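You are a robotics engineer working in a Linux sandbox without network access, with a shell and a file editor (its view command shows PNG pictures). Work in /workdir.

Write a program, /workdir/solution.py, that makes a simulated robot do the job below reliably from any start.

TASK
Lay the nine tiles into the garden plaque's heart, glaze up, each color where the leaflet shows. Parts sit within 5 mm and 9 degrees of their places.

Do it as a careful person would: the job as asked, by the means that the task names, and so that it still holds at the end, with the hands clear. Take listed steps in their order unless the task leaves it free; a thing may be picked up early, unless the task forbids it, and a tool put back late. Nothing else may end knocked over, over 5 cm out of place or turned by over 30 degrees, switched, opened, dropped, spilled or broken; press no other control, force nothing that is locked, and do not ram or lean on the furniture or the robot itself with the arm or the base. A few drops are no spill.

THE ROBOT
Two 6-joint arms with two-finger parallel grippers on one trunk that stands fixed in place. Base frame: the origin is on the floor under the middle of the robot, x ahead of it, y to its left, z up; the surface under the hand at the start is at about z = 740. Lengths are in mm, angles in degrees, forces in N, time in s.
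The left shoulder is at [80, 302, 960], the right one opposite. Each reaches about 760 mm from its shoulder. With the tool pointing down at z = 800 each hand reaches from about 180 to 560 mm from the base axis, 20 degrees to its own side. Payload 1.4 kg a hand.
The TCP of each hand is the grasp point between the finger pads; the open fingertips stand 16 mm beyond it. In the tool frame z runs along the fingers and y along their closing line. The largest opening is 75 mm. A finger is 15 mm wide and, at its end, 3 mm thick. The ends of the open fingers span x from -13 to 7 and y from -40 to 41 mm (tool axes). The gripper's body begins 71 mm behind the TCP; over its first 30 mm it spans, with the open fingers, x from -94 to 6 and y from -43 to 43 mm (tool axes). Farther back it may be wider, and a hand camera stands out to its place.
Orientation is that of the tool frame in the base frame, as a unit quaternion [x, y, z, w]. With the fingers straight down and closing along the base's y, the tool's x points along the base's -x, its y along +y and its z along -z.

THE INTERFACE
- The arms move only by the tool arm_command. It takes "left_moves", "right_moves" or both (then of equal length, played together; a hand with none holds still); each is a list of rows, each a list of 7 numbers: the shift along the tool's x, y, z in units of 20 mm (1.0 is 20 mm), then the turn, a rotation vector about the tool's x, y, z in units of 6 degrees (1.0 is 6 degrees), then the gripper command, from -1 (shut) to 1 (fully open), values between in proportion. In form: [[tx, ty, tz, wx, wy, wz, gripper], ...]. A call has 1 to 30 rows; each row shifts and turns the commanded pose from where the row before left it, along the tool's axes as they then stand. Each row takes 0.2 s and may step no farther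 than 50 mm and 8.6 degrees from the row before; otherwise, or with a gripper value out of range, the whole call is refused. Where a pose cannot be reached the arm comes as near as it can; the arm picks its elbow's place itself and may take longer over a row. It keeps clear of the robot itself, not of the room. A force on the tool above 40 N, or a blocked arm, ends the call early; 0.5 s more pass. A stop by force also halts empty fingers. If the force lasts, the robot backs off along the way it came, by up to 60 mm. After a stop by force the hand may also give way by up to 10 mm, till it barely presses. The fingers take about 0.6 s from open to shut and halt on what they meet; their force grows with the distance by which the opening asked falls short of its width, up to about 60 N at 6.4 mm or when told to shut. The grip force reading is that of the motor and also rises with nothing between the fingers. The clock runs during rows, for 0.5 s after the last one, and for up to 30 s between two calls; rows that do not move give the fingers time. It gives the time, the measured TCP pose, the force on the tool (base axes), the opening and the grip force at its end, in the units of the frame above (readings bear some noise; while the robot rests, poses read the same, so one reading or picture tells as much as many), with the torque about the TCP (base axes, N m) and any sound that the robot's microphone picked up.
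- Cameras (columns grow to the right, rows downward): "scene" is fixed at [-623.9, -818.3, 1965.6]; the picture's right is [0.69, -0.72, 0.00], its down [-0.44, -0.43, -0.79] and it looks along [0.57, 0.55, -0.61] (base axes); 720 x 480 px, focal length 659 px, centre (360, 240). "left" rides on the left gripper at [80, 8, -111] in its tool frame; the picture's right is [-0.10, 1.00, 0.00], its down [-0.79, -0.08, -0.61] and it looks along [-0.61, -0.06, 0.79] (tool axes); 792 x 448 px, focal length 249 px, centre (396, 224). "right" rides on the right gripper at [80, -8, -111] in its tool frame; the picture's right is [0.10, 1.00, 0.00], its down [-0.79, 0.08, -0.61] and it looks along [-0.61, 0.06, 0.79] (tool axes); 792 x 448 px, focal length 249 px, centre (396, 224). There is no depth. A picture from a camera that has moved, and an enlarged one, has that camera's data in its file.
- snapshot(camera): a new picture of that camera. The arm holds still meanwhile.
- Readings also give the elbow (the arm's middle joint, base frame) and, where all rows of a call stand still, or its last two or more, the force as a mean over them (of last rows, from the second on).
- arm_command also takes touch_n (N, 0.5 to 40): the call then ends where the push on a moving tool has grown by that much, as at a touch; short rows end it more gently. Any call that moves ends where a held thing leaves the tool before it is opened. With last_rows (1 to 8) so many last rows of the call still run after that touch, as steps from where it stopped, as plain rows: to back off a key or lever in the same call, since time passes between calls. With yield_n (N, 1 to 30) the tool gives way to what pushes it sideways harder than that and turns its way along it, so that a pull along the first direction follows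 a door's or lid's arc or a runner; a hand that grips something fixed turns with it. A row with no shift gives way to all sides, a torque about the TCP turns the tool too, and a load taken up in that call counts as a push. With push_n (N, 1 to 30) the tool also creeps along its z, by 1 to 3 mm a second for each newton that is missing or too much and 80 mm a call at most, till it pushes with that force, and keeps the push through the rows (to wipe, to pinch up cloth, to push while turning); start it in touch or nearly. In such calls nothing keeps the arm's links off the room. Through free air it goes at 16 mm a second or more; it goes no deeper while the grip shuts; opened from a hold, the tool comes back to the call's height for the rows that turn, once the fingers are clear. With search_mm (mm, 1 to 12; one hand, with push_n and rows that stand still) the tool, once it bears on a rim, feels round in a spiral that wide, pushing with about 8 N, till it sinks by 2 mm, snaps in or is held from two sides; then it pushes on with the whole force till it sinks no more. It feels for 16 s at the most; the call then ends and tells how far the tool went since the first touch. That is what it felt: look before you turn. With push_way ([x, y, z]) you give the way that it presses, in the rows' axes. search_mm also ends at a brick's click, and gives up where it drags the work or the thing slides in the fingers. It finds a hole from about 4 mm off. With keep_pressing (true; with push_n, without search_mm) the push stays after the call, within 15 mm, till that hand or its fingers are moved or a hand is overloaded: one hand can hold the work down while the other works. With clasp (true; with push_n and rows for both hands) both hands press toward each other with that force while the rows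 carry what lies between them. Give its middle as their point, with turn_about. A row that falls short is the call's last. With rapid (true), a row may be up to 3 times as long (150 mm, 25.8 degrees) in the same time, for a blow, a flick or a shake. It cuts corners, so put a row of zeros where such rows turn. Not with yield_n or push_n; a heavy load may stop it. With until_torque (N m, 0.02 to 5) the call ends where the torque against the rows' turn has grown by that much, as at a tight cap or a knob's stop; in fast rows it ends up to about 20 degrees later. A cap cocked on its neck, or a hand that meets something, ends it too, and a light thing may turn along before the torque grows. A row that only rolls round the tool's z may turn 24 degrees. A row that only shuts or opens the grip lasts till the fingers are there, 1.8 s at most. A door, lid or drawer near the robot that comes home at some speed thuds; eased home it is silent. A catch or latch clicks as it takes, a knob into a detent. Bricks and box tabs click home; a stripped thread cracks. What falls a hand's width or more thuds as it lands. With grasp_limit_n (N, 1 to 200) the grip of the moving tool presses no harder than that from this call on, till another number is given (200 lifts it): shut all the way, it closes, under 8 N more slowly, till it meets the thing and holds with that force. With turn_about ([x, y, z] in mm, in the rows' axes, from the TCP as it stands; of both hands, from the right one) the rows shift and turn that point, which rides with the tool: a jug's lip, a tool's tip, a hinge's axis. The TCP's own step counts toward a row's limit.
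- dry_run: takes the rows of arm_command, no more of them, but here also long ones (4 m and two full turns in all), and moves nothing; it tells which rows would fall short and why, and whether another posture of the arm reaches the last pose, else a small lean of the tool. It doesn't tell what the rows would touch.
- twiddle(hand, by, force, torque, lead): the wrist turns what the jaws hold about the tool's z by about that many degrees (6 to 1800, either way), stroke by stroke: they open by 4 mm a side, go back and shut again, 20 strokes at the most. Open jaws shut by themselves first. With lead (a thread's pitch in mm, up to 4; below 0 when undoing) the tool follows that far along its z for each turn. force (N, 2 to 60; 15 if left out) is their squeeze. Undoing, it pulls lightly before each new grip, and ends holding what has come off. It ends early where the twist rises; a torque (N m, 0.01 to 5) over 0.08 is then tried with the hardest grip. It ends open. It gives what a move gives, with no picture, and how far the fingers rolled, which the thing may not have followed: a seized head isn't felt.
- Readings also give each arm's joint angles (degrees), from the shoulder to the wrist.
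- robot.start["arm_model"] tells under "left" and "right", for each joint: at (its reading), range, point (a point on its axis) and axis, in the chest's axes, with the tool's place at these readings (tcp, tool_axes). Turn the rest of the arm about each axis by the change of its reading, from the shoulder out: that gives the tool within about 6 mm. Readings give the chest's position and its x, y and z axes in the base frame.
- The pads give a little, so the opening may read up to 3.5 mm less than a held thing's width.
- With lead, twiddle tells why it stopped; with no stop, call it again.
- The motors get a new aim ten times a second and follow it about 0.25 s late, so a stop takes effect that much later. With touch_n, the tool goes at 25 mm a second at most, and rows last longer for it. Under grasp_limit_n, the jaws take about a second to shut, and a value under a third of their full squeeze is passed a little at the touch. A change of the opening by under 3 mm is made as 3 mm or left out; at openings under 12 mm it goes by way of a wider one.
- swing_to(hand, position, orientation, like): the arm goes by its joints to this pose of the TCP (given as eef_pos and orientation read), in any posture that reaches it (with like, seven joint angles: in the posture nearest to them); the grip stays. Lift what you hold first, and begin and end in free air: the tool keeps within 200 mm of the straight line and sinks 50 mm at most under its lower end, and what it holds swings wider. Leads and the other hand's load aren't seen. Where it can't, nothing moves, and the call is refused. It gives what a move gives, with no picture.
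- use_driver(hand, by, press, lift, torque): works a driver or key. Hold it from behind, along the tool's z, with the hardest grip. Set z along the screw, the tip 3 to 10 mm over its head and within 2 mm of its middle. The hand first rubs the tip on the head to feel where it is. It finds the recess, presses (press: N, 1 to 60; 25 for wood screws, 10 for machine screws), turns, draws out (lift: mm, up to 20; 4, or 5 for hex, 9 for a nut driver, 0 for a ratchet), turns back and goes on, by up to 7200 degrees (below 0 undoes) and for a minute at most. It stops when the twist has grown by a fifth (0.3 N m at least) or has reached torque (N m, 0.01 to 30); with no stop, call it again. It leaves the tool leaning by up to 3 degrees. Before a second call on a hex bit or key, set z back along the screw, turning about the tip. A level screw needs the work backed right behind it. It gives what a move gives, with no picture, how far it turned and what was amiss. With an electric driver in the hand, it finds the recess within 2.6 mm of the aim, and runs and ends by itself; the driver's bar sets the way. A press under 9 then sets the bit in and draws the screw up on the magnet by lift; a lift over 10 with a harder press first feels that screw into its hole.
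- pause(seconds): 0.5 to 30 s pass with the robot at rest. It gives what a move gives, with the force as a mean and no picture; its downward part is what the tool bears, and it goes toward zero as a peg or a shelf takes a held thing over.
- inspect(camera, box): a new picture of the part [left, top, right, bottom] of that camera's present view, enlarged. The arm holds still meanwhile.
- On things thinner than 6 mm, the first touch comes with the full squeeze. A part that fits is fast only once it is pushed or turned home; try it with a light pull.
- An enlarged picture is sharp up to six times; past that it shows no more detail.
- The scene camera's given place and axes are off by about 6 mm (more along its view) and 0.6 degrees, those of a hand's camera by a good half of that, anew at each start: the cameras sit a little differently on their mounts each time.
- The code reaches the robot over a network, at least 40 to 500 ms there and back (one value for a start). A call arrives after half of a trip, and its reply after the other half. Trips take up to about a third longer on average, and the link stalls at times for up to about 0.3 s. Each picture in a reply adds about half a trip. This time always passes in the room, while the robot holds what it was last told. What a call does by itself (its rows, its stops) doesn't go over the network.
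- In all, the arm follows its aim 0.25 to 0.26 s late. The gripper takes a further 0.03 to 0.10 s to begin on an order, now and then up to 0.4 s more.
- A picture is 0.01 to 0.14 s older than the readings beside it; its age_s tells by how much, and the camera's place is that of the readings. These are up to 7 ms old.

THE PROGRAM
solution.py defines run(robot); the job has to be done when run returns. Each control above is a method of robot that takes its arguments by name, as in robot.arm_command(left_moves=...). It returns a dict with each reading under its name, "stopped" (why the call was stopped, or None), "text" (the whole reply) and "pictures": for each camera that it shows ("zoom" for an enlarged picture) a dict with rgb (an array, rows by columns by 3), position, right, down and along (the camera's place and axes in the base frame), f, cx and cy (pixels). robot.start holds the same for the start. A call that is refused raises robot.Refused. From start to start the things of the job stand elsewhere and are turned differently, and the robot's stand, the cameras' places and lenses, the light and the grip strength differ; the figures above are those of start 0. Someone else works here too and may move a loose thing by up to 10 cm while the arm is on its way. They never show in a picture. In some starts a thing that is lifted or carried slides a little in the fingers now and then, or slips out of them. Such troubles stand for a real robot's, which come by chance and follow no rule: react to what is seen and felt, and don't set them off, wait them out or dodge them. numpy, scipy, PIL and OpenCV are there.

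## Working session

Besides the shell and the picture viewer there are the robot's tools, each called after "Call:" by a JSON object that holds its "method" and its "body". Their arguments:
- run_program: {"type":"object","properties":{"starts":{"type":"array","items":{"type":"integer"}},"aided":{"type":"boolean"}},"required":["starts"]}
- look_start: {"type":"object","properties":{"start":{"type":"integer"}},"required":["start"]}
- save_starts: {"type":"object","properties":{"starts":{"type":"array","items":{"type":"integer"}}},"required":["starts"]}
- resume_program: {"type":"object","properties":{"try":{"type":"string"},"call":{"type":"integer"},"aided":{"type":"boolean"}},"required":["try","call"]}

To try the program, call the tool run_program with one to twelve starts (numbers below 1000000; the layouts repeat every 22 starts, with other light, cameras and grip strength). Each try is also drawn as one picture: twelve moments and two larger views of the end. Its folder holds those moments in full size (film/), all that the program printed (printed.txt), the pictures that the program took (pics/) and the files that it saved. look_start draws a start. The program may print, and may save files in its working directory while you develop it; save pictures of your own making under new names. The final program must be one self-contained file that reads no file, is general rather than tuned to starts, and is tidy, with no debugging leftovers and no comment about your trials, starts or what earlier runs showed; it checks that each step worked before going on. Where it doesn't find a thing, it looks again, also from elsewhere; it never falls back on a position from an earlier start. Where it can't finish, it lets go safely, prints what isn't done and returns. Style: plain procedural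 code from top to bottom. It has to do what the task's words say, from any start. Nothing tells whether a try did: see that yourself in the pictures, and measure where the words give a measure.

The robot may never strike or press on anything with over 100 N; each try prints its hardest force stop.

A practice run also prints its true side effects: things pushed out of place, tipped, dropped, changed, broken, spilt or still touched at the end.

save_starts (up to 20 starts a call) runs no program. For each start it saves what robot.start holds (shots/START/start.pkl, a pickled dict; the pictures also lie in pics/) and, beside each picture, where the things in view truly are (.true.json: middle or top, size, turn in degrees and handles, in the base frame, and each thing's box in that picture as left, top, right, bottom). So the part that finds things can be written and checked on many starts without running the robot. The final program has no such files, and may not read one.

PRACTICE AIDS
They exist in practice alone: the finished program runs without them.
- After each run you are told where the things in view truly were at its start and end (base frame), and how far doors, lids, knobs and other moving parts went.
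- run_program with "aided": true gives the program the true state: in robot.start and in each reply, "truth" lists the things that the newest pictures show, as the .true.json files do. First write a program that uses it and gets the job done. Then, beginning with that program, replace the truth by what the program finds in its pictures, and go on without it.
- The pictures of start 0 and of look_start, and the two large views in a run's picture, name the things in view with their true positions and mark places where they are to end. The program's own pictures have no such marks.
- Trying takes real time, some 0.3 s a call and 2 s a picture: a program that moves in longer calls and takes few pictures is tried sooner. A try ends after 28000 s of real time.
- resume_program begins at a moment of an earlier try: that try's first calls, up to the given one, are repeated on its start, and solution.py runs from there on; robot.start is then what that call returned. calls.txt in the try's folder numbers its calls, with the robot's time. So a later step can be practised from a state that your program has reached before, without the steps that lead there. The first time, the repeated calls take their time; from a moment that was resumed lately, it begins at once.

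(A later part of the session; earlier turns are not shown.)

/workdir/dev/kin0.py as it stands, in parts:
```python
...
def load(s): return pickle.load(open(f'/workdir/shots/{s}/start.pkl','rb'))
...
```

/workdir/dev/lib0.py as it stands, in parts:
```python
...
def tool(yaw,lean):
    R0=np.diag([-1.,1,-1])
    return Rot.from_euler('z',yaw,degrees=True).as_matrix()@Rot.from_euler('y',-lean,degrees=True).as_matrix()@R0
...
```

View /workdir/tmp/f1.png

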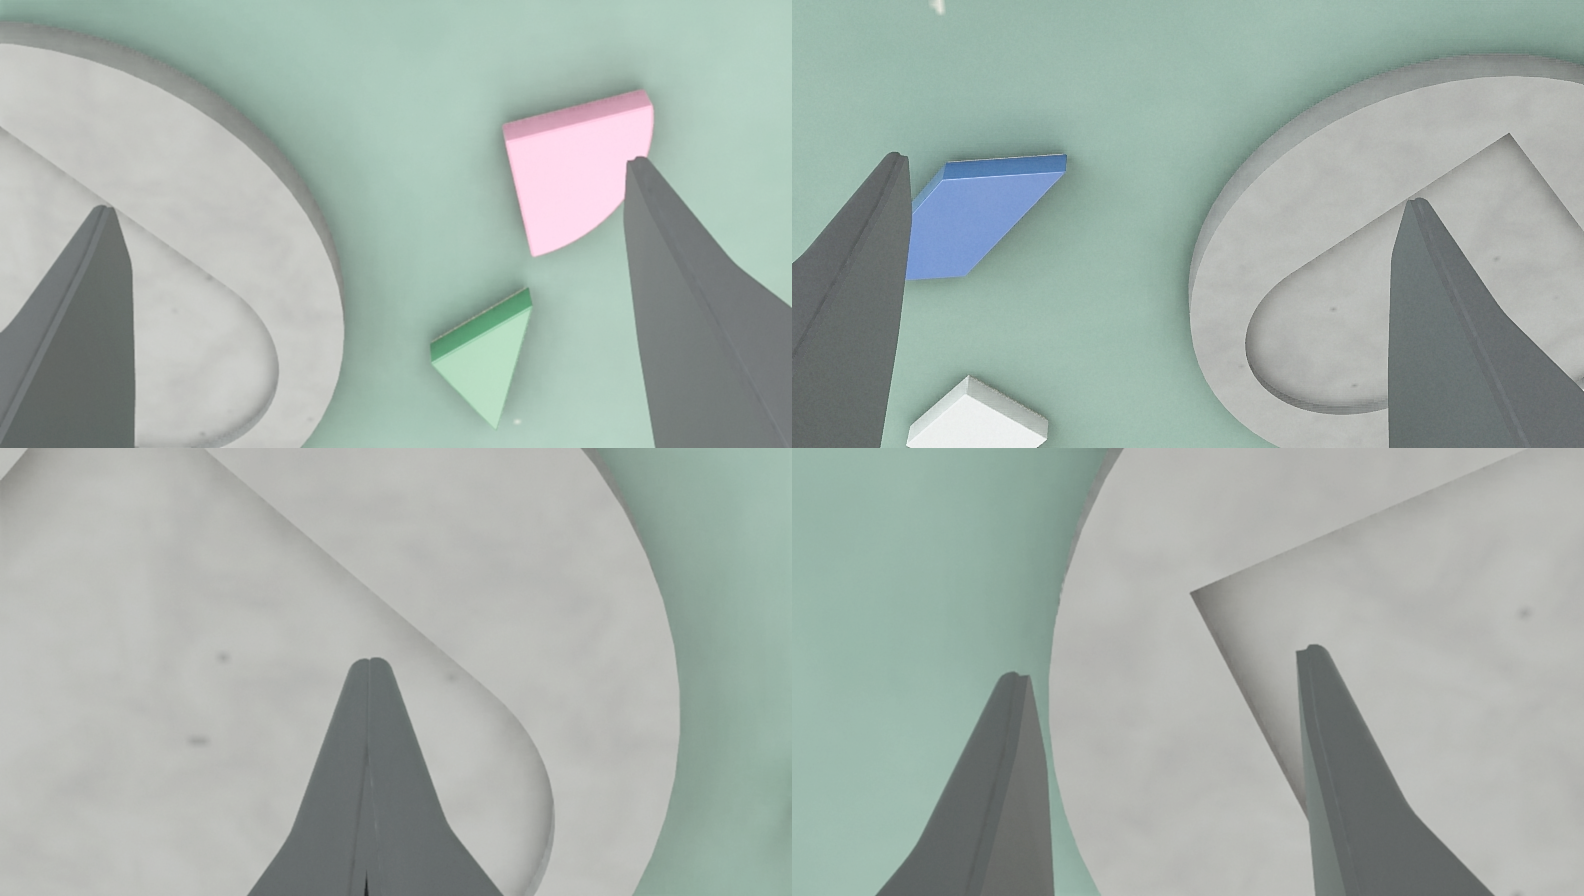

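View /workdir/tmp/f2.png

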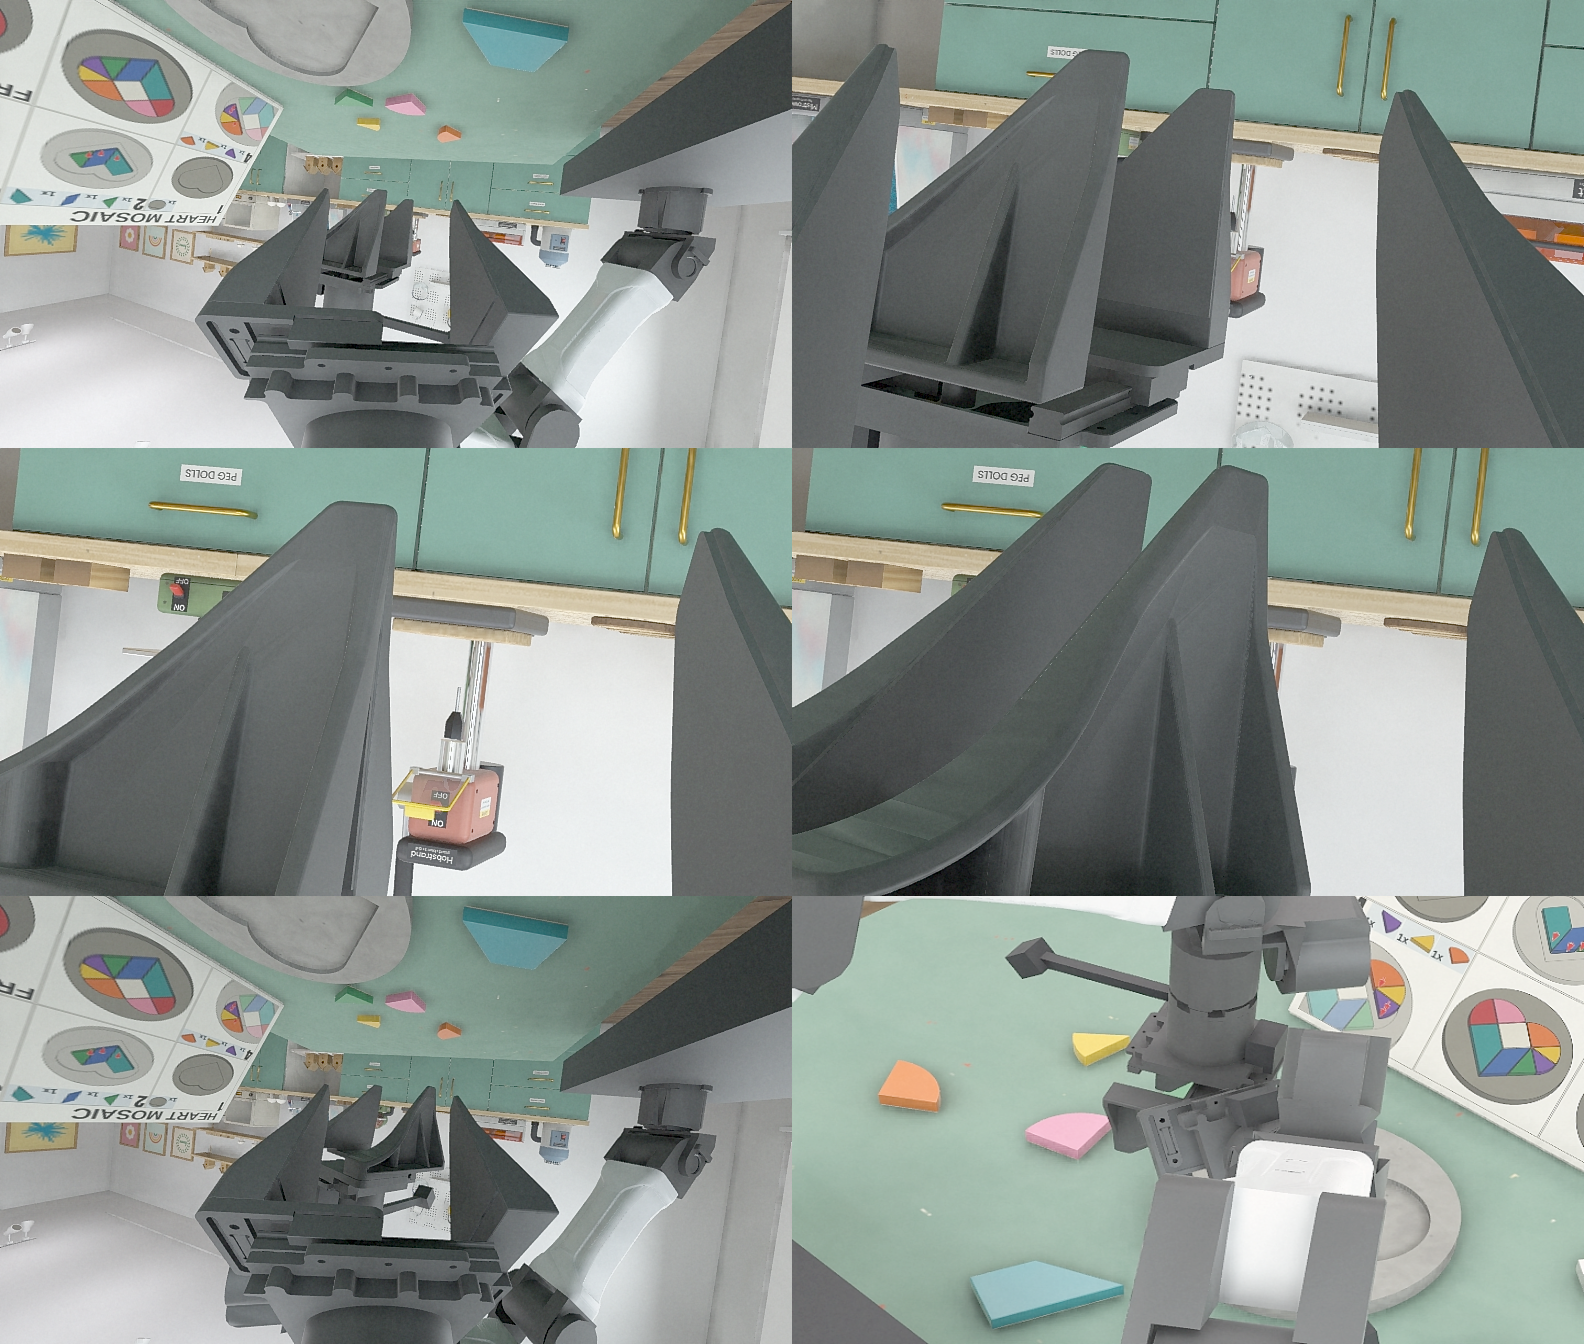

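```bash
cd /workdir; python3 -c "import matplotlib; print(matplotlib.__version__)"; cat > dev/col0.py <<'E'
import json,pickle,numpy as np,cv2
names='red pink orange yellow white purple blue teal green'.split()
rows={n:[] for n in names}
for s in range(22):
    d=pickle.load(open(f'/workdir/shots/{s}/start.pkl','rb'))
    for c in ['scene','left','right']:
        im=d['pictures'][c]['rgb']
        for t in json.load(open(f'/workdir/shots/{s}/pics/000_{c}.true.json'))['things']:
            n=t['name'].split()[0]
            if 'mosaic' in t['name'] and 'box' in t:
                b=t['box'];cx,cy=(b[0]+b[2])/2,(b[1]+b[3])/2;r=max(b[2]-b[0],b[3]-b[1])*.7
                M=np.array([[26/r,0,26-cx*26/r],[0,26/r,26-cy*26/r]])
                rows[n].append(cv2.warpAffine(im,M,(52,52)))
out=[]
for n in names:
    a=rows[n][:64];a+=[a[0]*0]*(64-len(a))
    out+= [np.hstack(a[:32]),np.hstack(a[32:])]
cv2.imwrite('/workdir/tmp/cols.png',np.vstack(out)[...,::-1])
E
python3 dev/col0.py
```

```text
Traceback (most recent call last):
  File "<string>", line 1, in <module>
    import matplotlib; print(matplotlib.__version__)
    ^^^^^^^^^^^^^^^^^
ModuleNotFoundError: No module named 'matplotlib'
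```

View /workdir/tmp/cols.png

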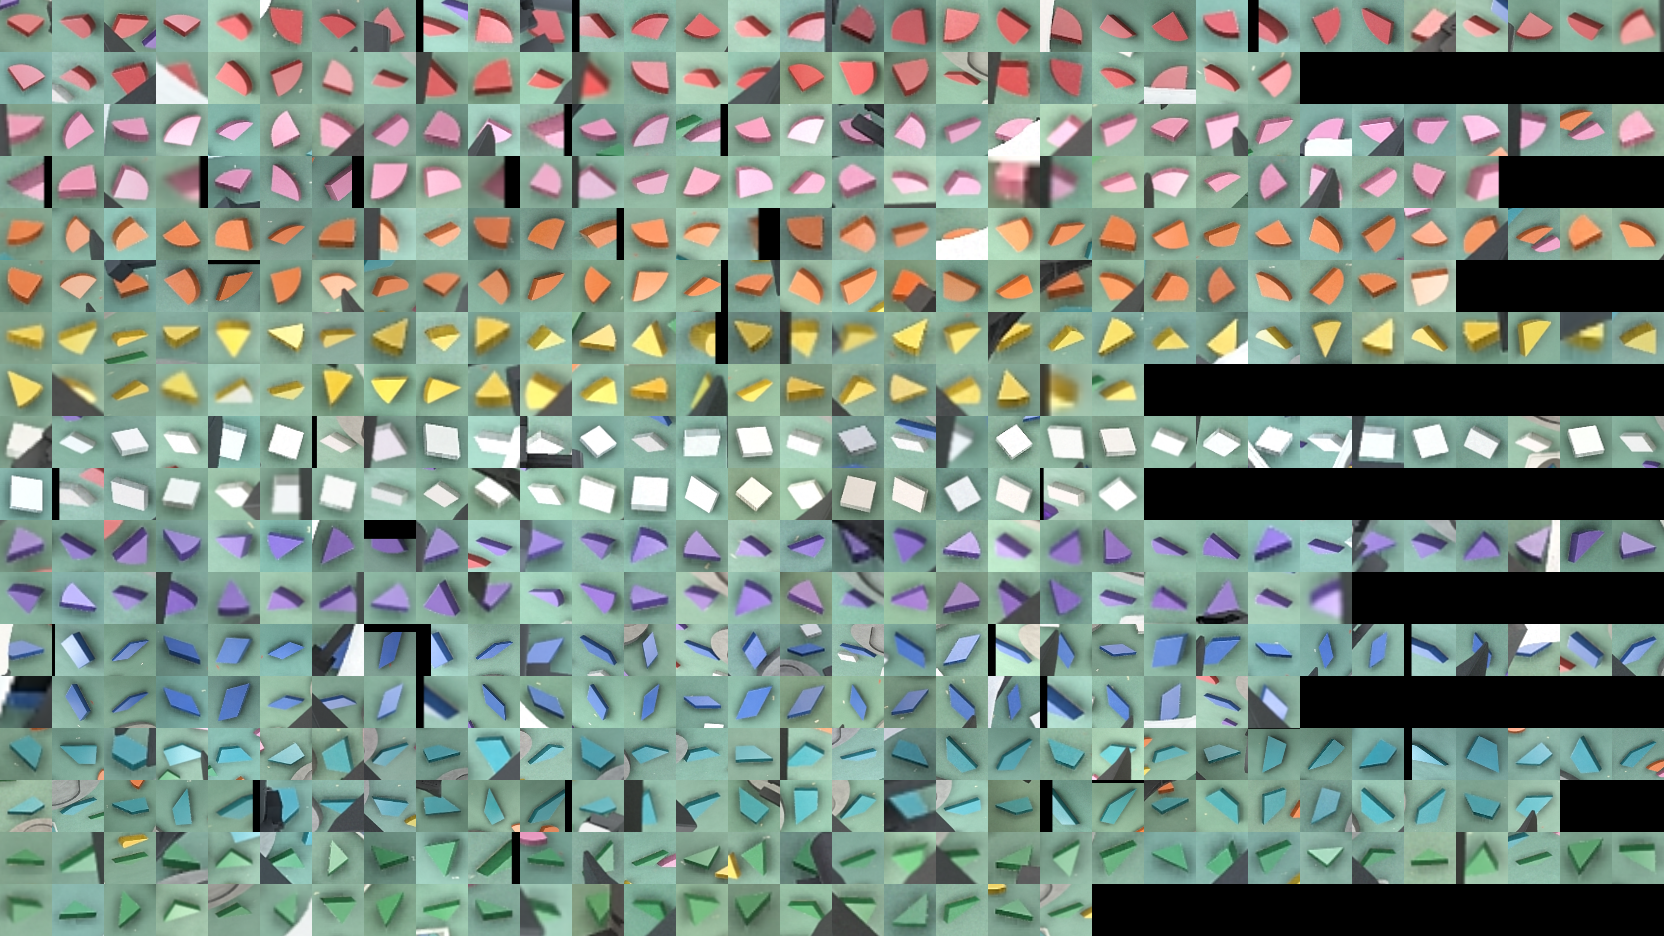

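```bash
cd /workdir; cat > dev/core.py <<'E'
import cv2
import numpy as np
from scipy.spatial import ConvexHull
from scipy.spatial.transform import Rotation
from types import SimpleNamespace as Record

TABLE = 740.0
UNIT = 54.0
GROUT = 1.0
THICK = 15.0
BEVEL = 0.3
RADIUS, RIM, FLOOR = 120.0, 18.0, 12.0
TIP = 94.5
PLAY = 0.35
SIDE = {"left": 1, "right": -1}
UPPER, FORE, CRANK = 264.0, np.hypot(245, 60), np.arctan2(60, 245)
UP = np.array([0.0, 0.0, 1.0])

def pose(position=(0, 0, 0), turn=(0, 0, 0)):
    out = np.eye(4)
    out[:3, :3] = cv2.Rodrigues(np.radians(np.asarray(turn, float)))[0]
    out[:3, 3] = position
    return out

def apply(frame, points):
    return points @ frame[:3, :3].T + frame[:3, 3]

def inverse(frame):
    return np.linalg.inv(frame)

def nudged(frame, step):
    out = frame.copy()
    out[:3, :3] = pose(turn=step[3:])[:3, :3] @ frame[:3, :3]
    out[:3, 3] += step[:3]
    return out

def between(a, b):
    turn = Rotation.from_matrix(b[:3, :3] @ a[:3, :3].T).as_rotvec(degrees=True)
    return np.r_[b[:3, 3] - a[:3, 3], turn]

def forward(hand, q):
    s = SIDE[hand]
    chain = [((60, 300 * s, 960), (0, 0, -s * q[0])), ((20, 0, 0), (0, q[1] - 90, 0)), ((UPPER, 0, 0), (0, q[2], 0)),
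             ((245, 0, 60), (0, q[3], 0)), ((74, 0, 0), (0, 0, s * (q[4] - 90))), ((166.3, 0, 0), (-s * q[5], 0, 0)),
             ((0, 0, -44), (0, 90, 0))]
    frame = np.eye(4)
    for position, turn in chain:
        frame = frame @ pose(position, turn)
    return frame

def joints_for(hand, tool):
    s = SIDE[hand]
    x, z = tool[:3, 0], tool[:3, 2]
    wrist = tool[:3, 3] - 166.3 * z - 44 * x - (60, 300 * s, 960)
    heading = np.arctan2(wrist[1], wrist[0])
    out, across = np.array([np.cos(heading), np.sin(heading), 0]), np.array([-np.sin(heading), np.cos(heading), 0])
    pitch = np.arctan2(-z[2], z @ out)
    link = np.cos(pitch) * out - np.sin(pitch) * UP
    under = -np.sin(pitch) * out - np.cos(pitch) * UP
    roll = np.arctan2(-under @ tool[:3, 1], under @ x)
    wrist = wrist - 74 * link
    reach, height = wrist @ out - 20, wrist[2]
    bend = (reach ** 2 + height ** 2 - UPPER ** 2 - FORE ** 2) / (2 * UPPER * FORE)
    if abs(bend) > 1:
        return None
    bend = np.arccos(bend)
    shoulder = np.pi / 2 - np.arctan2(height, reach) - np.arctan2(FORE * np.sin(bend), UPPER + FORE * np.cos(bend))
    elbow = bend + CRANK
    return np.degrees([-s * heading, shoulder, elbow, pitch + np.pi / 2 - shoulder - elbow,
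                       np.pi / 2 + s * np.arcsin(z @ across), -s * roll])

def arc(centre, radius, start, end, step=5.0):
    angles = np.radians(np.linspace(start, end, int(round((end - start) / step)) + 1))
    return np.asarray(centre) + radius * np.c_[np.cos(angles), np.sin(angles)]

def normals_of(outline):
    along = np.roll(outline, -1, 0) - outline
    return np.c_[along[:, 1], -along[:, 0]] / np.linalg.norm(along, axis=1)[:, None]

def inset(outline, by):
    normal = normals_of(outline)
    before = np.roll(normal, 1, 0)
    return outline - by * (normal + before) / (1 + (normal * before).sum(1))[:, None]

def wall_edges(outline, low, high, spacing, facing=1, bevel=0.0):
    """Rows of point, tangent, two face normals, and how many faces must be seen."""
    rows = []
    normal = normals_of(outline)
    inner = inset(outline, bevel)
    for a, b, n, before, corner in zip(inner, np.roll(inner, -1, 0), normal, np.roll(normal, 1, 0), outline):
        length = np.linalg.norm(b - a)
        count = max(1, int(round(length / spacing)))
        n3, before3 = facing * np.r_[n, 0], facing * np.r_[before, 0]
        for t in (np.arange(count) + 0.5) / count:
            p, tangent = a + t * (b - a), np.r_[(b - a) / length, 0]
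            rows.append(np.r_[p, high - bevel, tangent, n3, UP, 1])
            rows.append(np.r_[p, low + bevel, tangent, n3, -facing * UP, 1 if facing > 0 else 2])
        if n @ before < 0.9 and facing > 0:
            for z in np.arange(low + 2, high - 1, spacing):
                rows.append(np.r_[corner, z, UP, n3, before3, 1])
    return np.array(rows)

def hull_planes(points):
    return np.unique(ConvexHull(points).equations.round(5), axis=0)

def prism(outline, low, high):
    return np.vstack([np.c_[outline, np.full(len(outline), z)] for z in (low, high)])

def sector(centre, start, end):
    return np.vstack([[centre], arc(centre, 1, start, end, 7.5)])

PATTERN = {
    "green": [(1, 0), (2, 0), (2, 1)], "blue": [(0, 0), (1, 0), (2, 1), (1, 1)], "teal": [(0, 0), (1, 1), (1, 2), (0, 2)],
    "pink": sector((1, 2), 0, 90), "red": sector((1, 2), 90, 180), "white": [(1, 1), (2, 1), (2, 2), (1, 2)],
    "purple": sector((2, 1), -90, -45), "yellow": sector((2, 1), -45, 0), "orange": sector((2, 1), 0, 90)}

def make_tile(name):
    outline = inset(UNIT * np.array(PATTERN[name], float), GROUT)
    m = cv2.moments(outline.astype(np.float32))
    middle = np.array([m["m10"], m["m01"]]) / m["m00"]
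    outline = outline - middle
    h = THICK / 2
    return Record(name=name, outline=outline, place=pose((*(middle - TIP / 2 ** 0.5), FLOOR + h)), pose=None,
                  edges=wall_edges(outline, -h, h, 2.5, bevel=BEVEL), planes=hull_planes(prism(outline, -h, h)))

def make_plaque():
    lobe = arc((2, 1), 1, -90, 90)
    heart = inset(UNIT * np.vstack([[(0, 0)], lobe, lobe[-2::-1, ::-1]]), -PLAY) - TIP / 2 ** 0.5
    disc = arc((0, 0), RADIUS, 0, 357, 3)
    edges = np.vstack([wall_edges(heart, FLOOR, RIM, 4, facing=-1), wall_edges(disc, 0, RIM, 6)])
    return Record(name="plaque", outline=heart, edges=edges, pose=None, planes=hull_planes(prism(disc[::4], 0, FLOOR - 1)))

def mount(hand):
    s = SIDE[hand]
    out = pose((80, 8 * s, -111))
    along = np.array([-80, -8 * s, 104.0]); along /= np.linalg.norm(along)
    right = np.array([-0.1 * s, 1, 0]); right /= np.linalg.norm(right)
    out[:3, :3] = np.c_[right, np.cross(along, right), along]
    return out

def camera_of(p):
    out = np.eye(4)
    out[:3] = np.c_[p["right"], p["down"], p["along"], p["position"]]
    out[:3, :3] = Rotation.from_matrix(out[:3, :3]).as_matrix()
    return out
E
cat > dev/t1.py <<'E'
from core import *
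import pickle
np.set_printoptions(precision=4,suppress=True,linewidth=170)
for h in SIDE:
    M=[];E=[]
    for s in range(22):
        d=pickle.load(open(f'/workdir/shots/{s}/start.pkl','rb'))
        T=np.eye(4);T[:3,:3]=Rotation.from_quat(d[h+'_orientation']).as_matrix();T[:3,3]=d[h+'_eef_pos']
        q=np.delete(d['arm_model'][h]['at'],2)
        F=forward(h,q);E.append(np.r_[between(F,T),joints_for(h,F)-q])
        M.append(between(mount(h),inverse(F)@camera_of(d['pictures'][h])))
    print(h,np.mean(E,0),np.std(E,0));print(np.mean(M,0),np.std(M,0));print(mount(h))
for n in PATTERN:
    t=make_tile(n);print(n,np.ptp(t.outline,axis=0),len(t.edges),len(t.planes))
E
cd dev; python3 t1.py
```

```text
left [-0.0171 -0.0022 -0.0359  0.0045  0.0025 -0.0109 -0.     -0.      0.      0.      0.     -0.    ] [0.0786 0.1233 0.1279 0.0424 0.0371 0.0338 0.     0.     0.     0.     0.     0.    ]
[ 0.3366 -0.0566 -0.4357  0.004  -0.0255 -0.1159] [0.3406 0.3082 0.2388 0.0493 0.0471 0.0517]
[[  -0.0995   -0.7872   -0.6086   80.    ]
 [   0.995    -0.0787   -0.0609    8.    ]
 [   0.       -0.6116    0.7912 -111.    ]
 [   0.        0.        0.        1.    ]]
right [-0.0072  0.0157  0.0343 -0.0189  0.0007  0.0123  0.     -0.      0.     -0.     -0.      0.    ] [0.1279 0.1017 0.1098 0.035  0.0461 0.0457 0.     0.     0.     0.     0.     0.    ]
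[ 0.4861 -0.1637 -0.9739 -0.0043 -0.0268  0.1131] [0.6867 0.7527 0.1312 0.0552 0.0455 0.053 ]
[[   0.0995   -0.7872   -0.6086   80.    ]
 [   0.995     0.0787    0.0609   -8.    ]
 [   0.       -0.6116    0.7912 -111.    ]
 [   0.        0.        0.        1.    ]]
green [50.5858 50.5858] 151 5
blue [103.1716  52.    ] 216 6
teal [ 52.     104.5858] 244 6
pink [51.9323 51.9323] 167 16
red [51.9323 51.9323] 167 16
white [52. 52.] 188 6
purple [35.7217 50.5181] 127 10
yellow [50.5181 35.7217] 127 10
orange [51.9323 51.9323] 167 16
```

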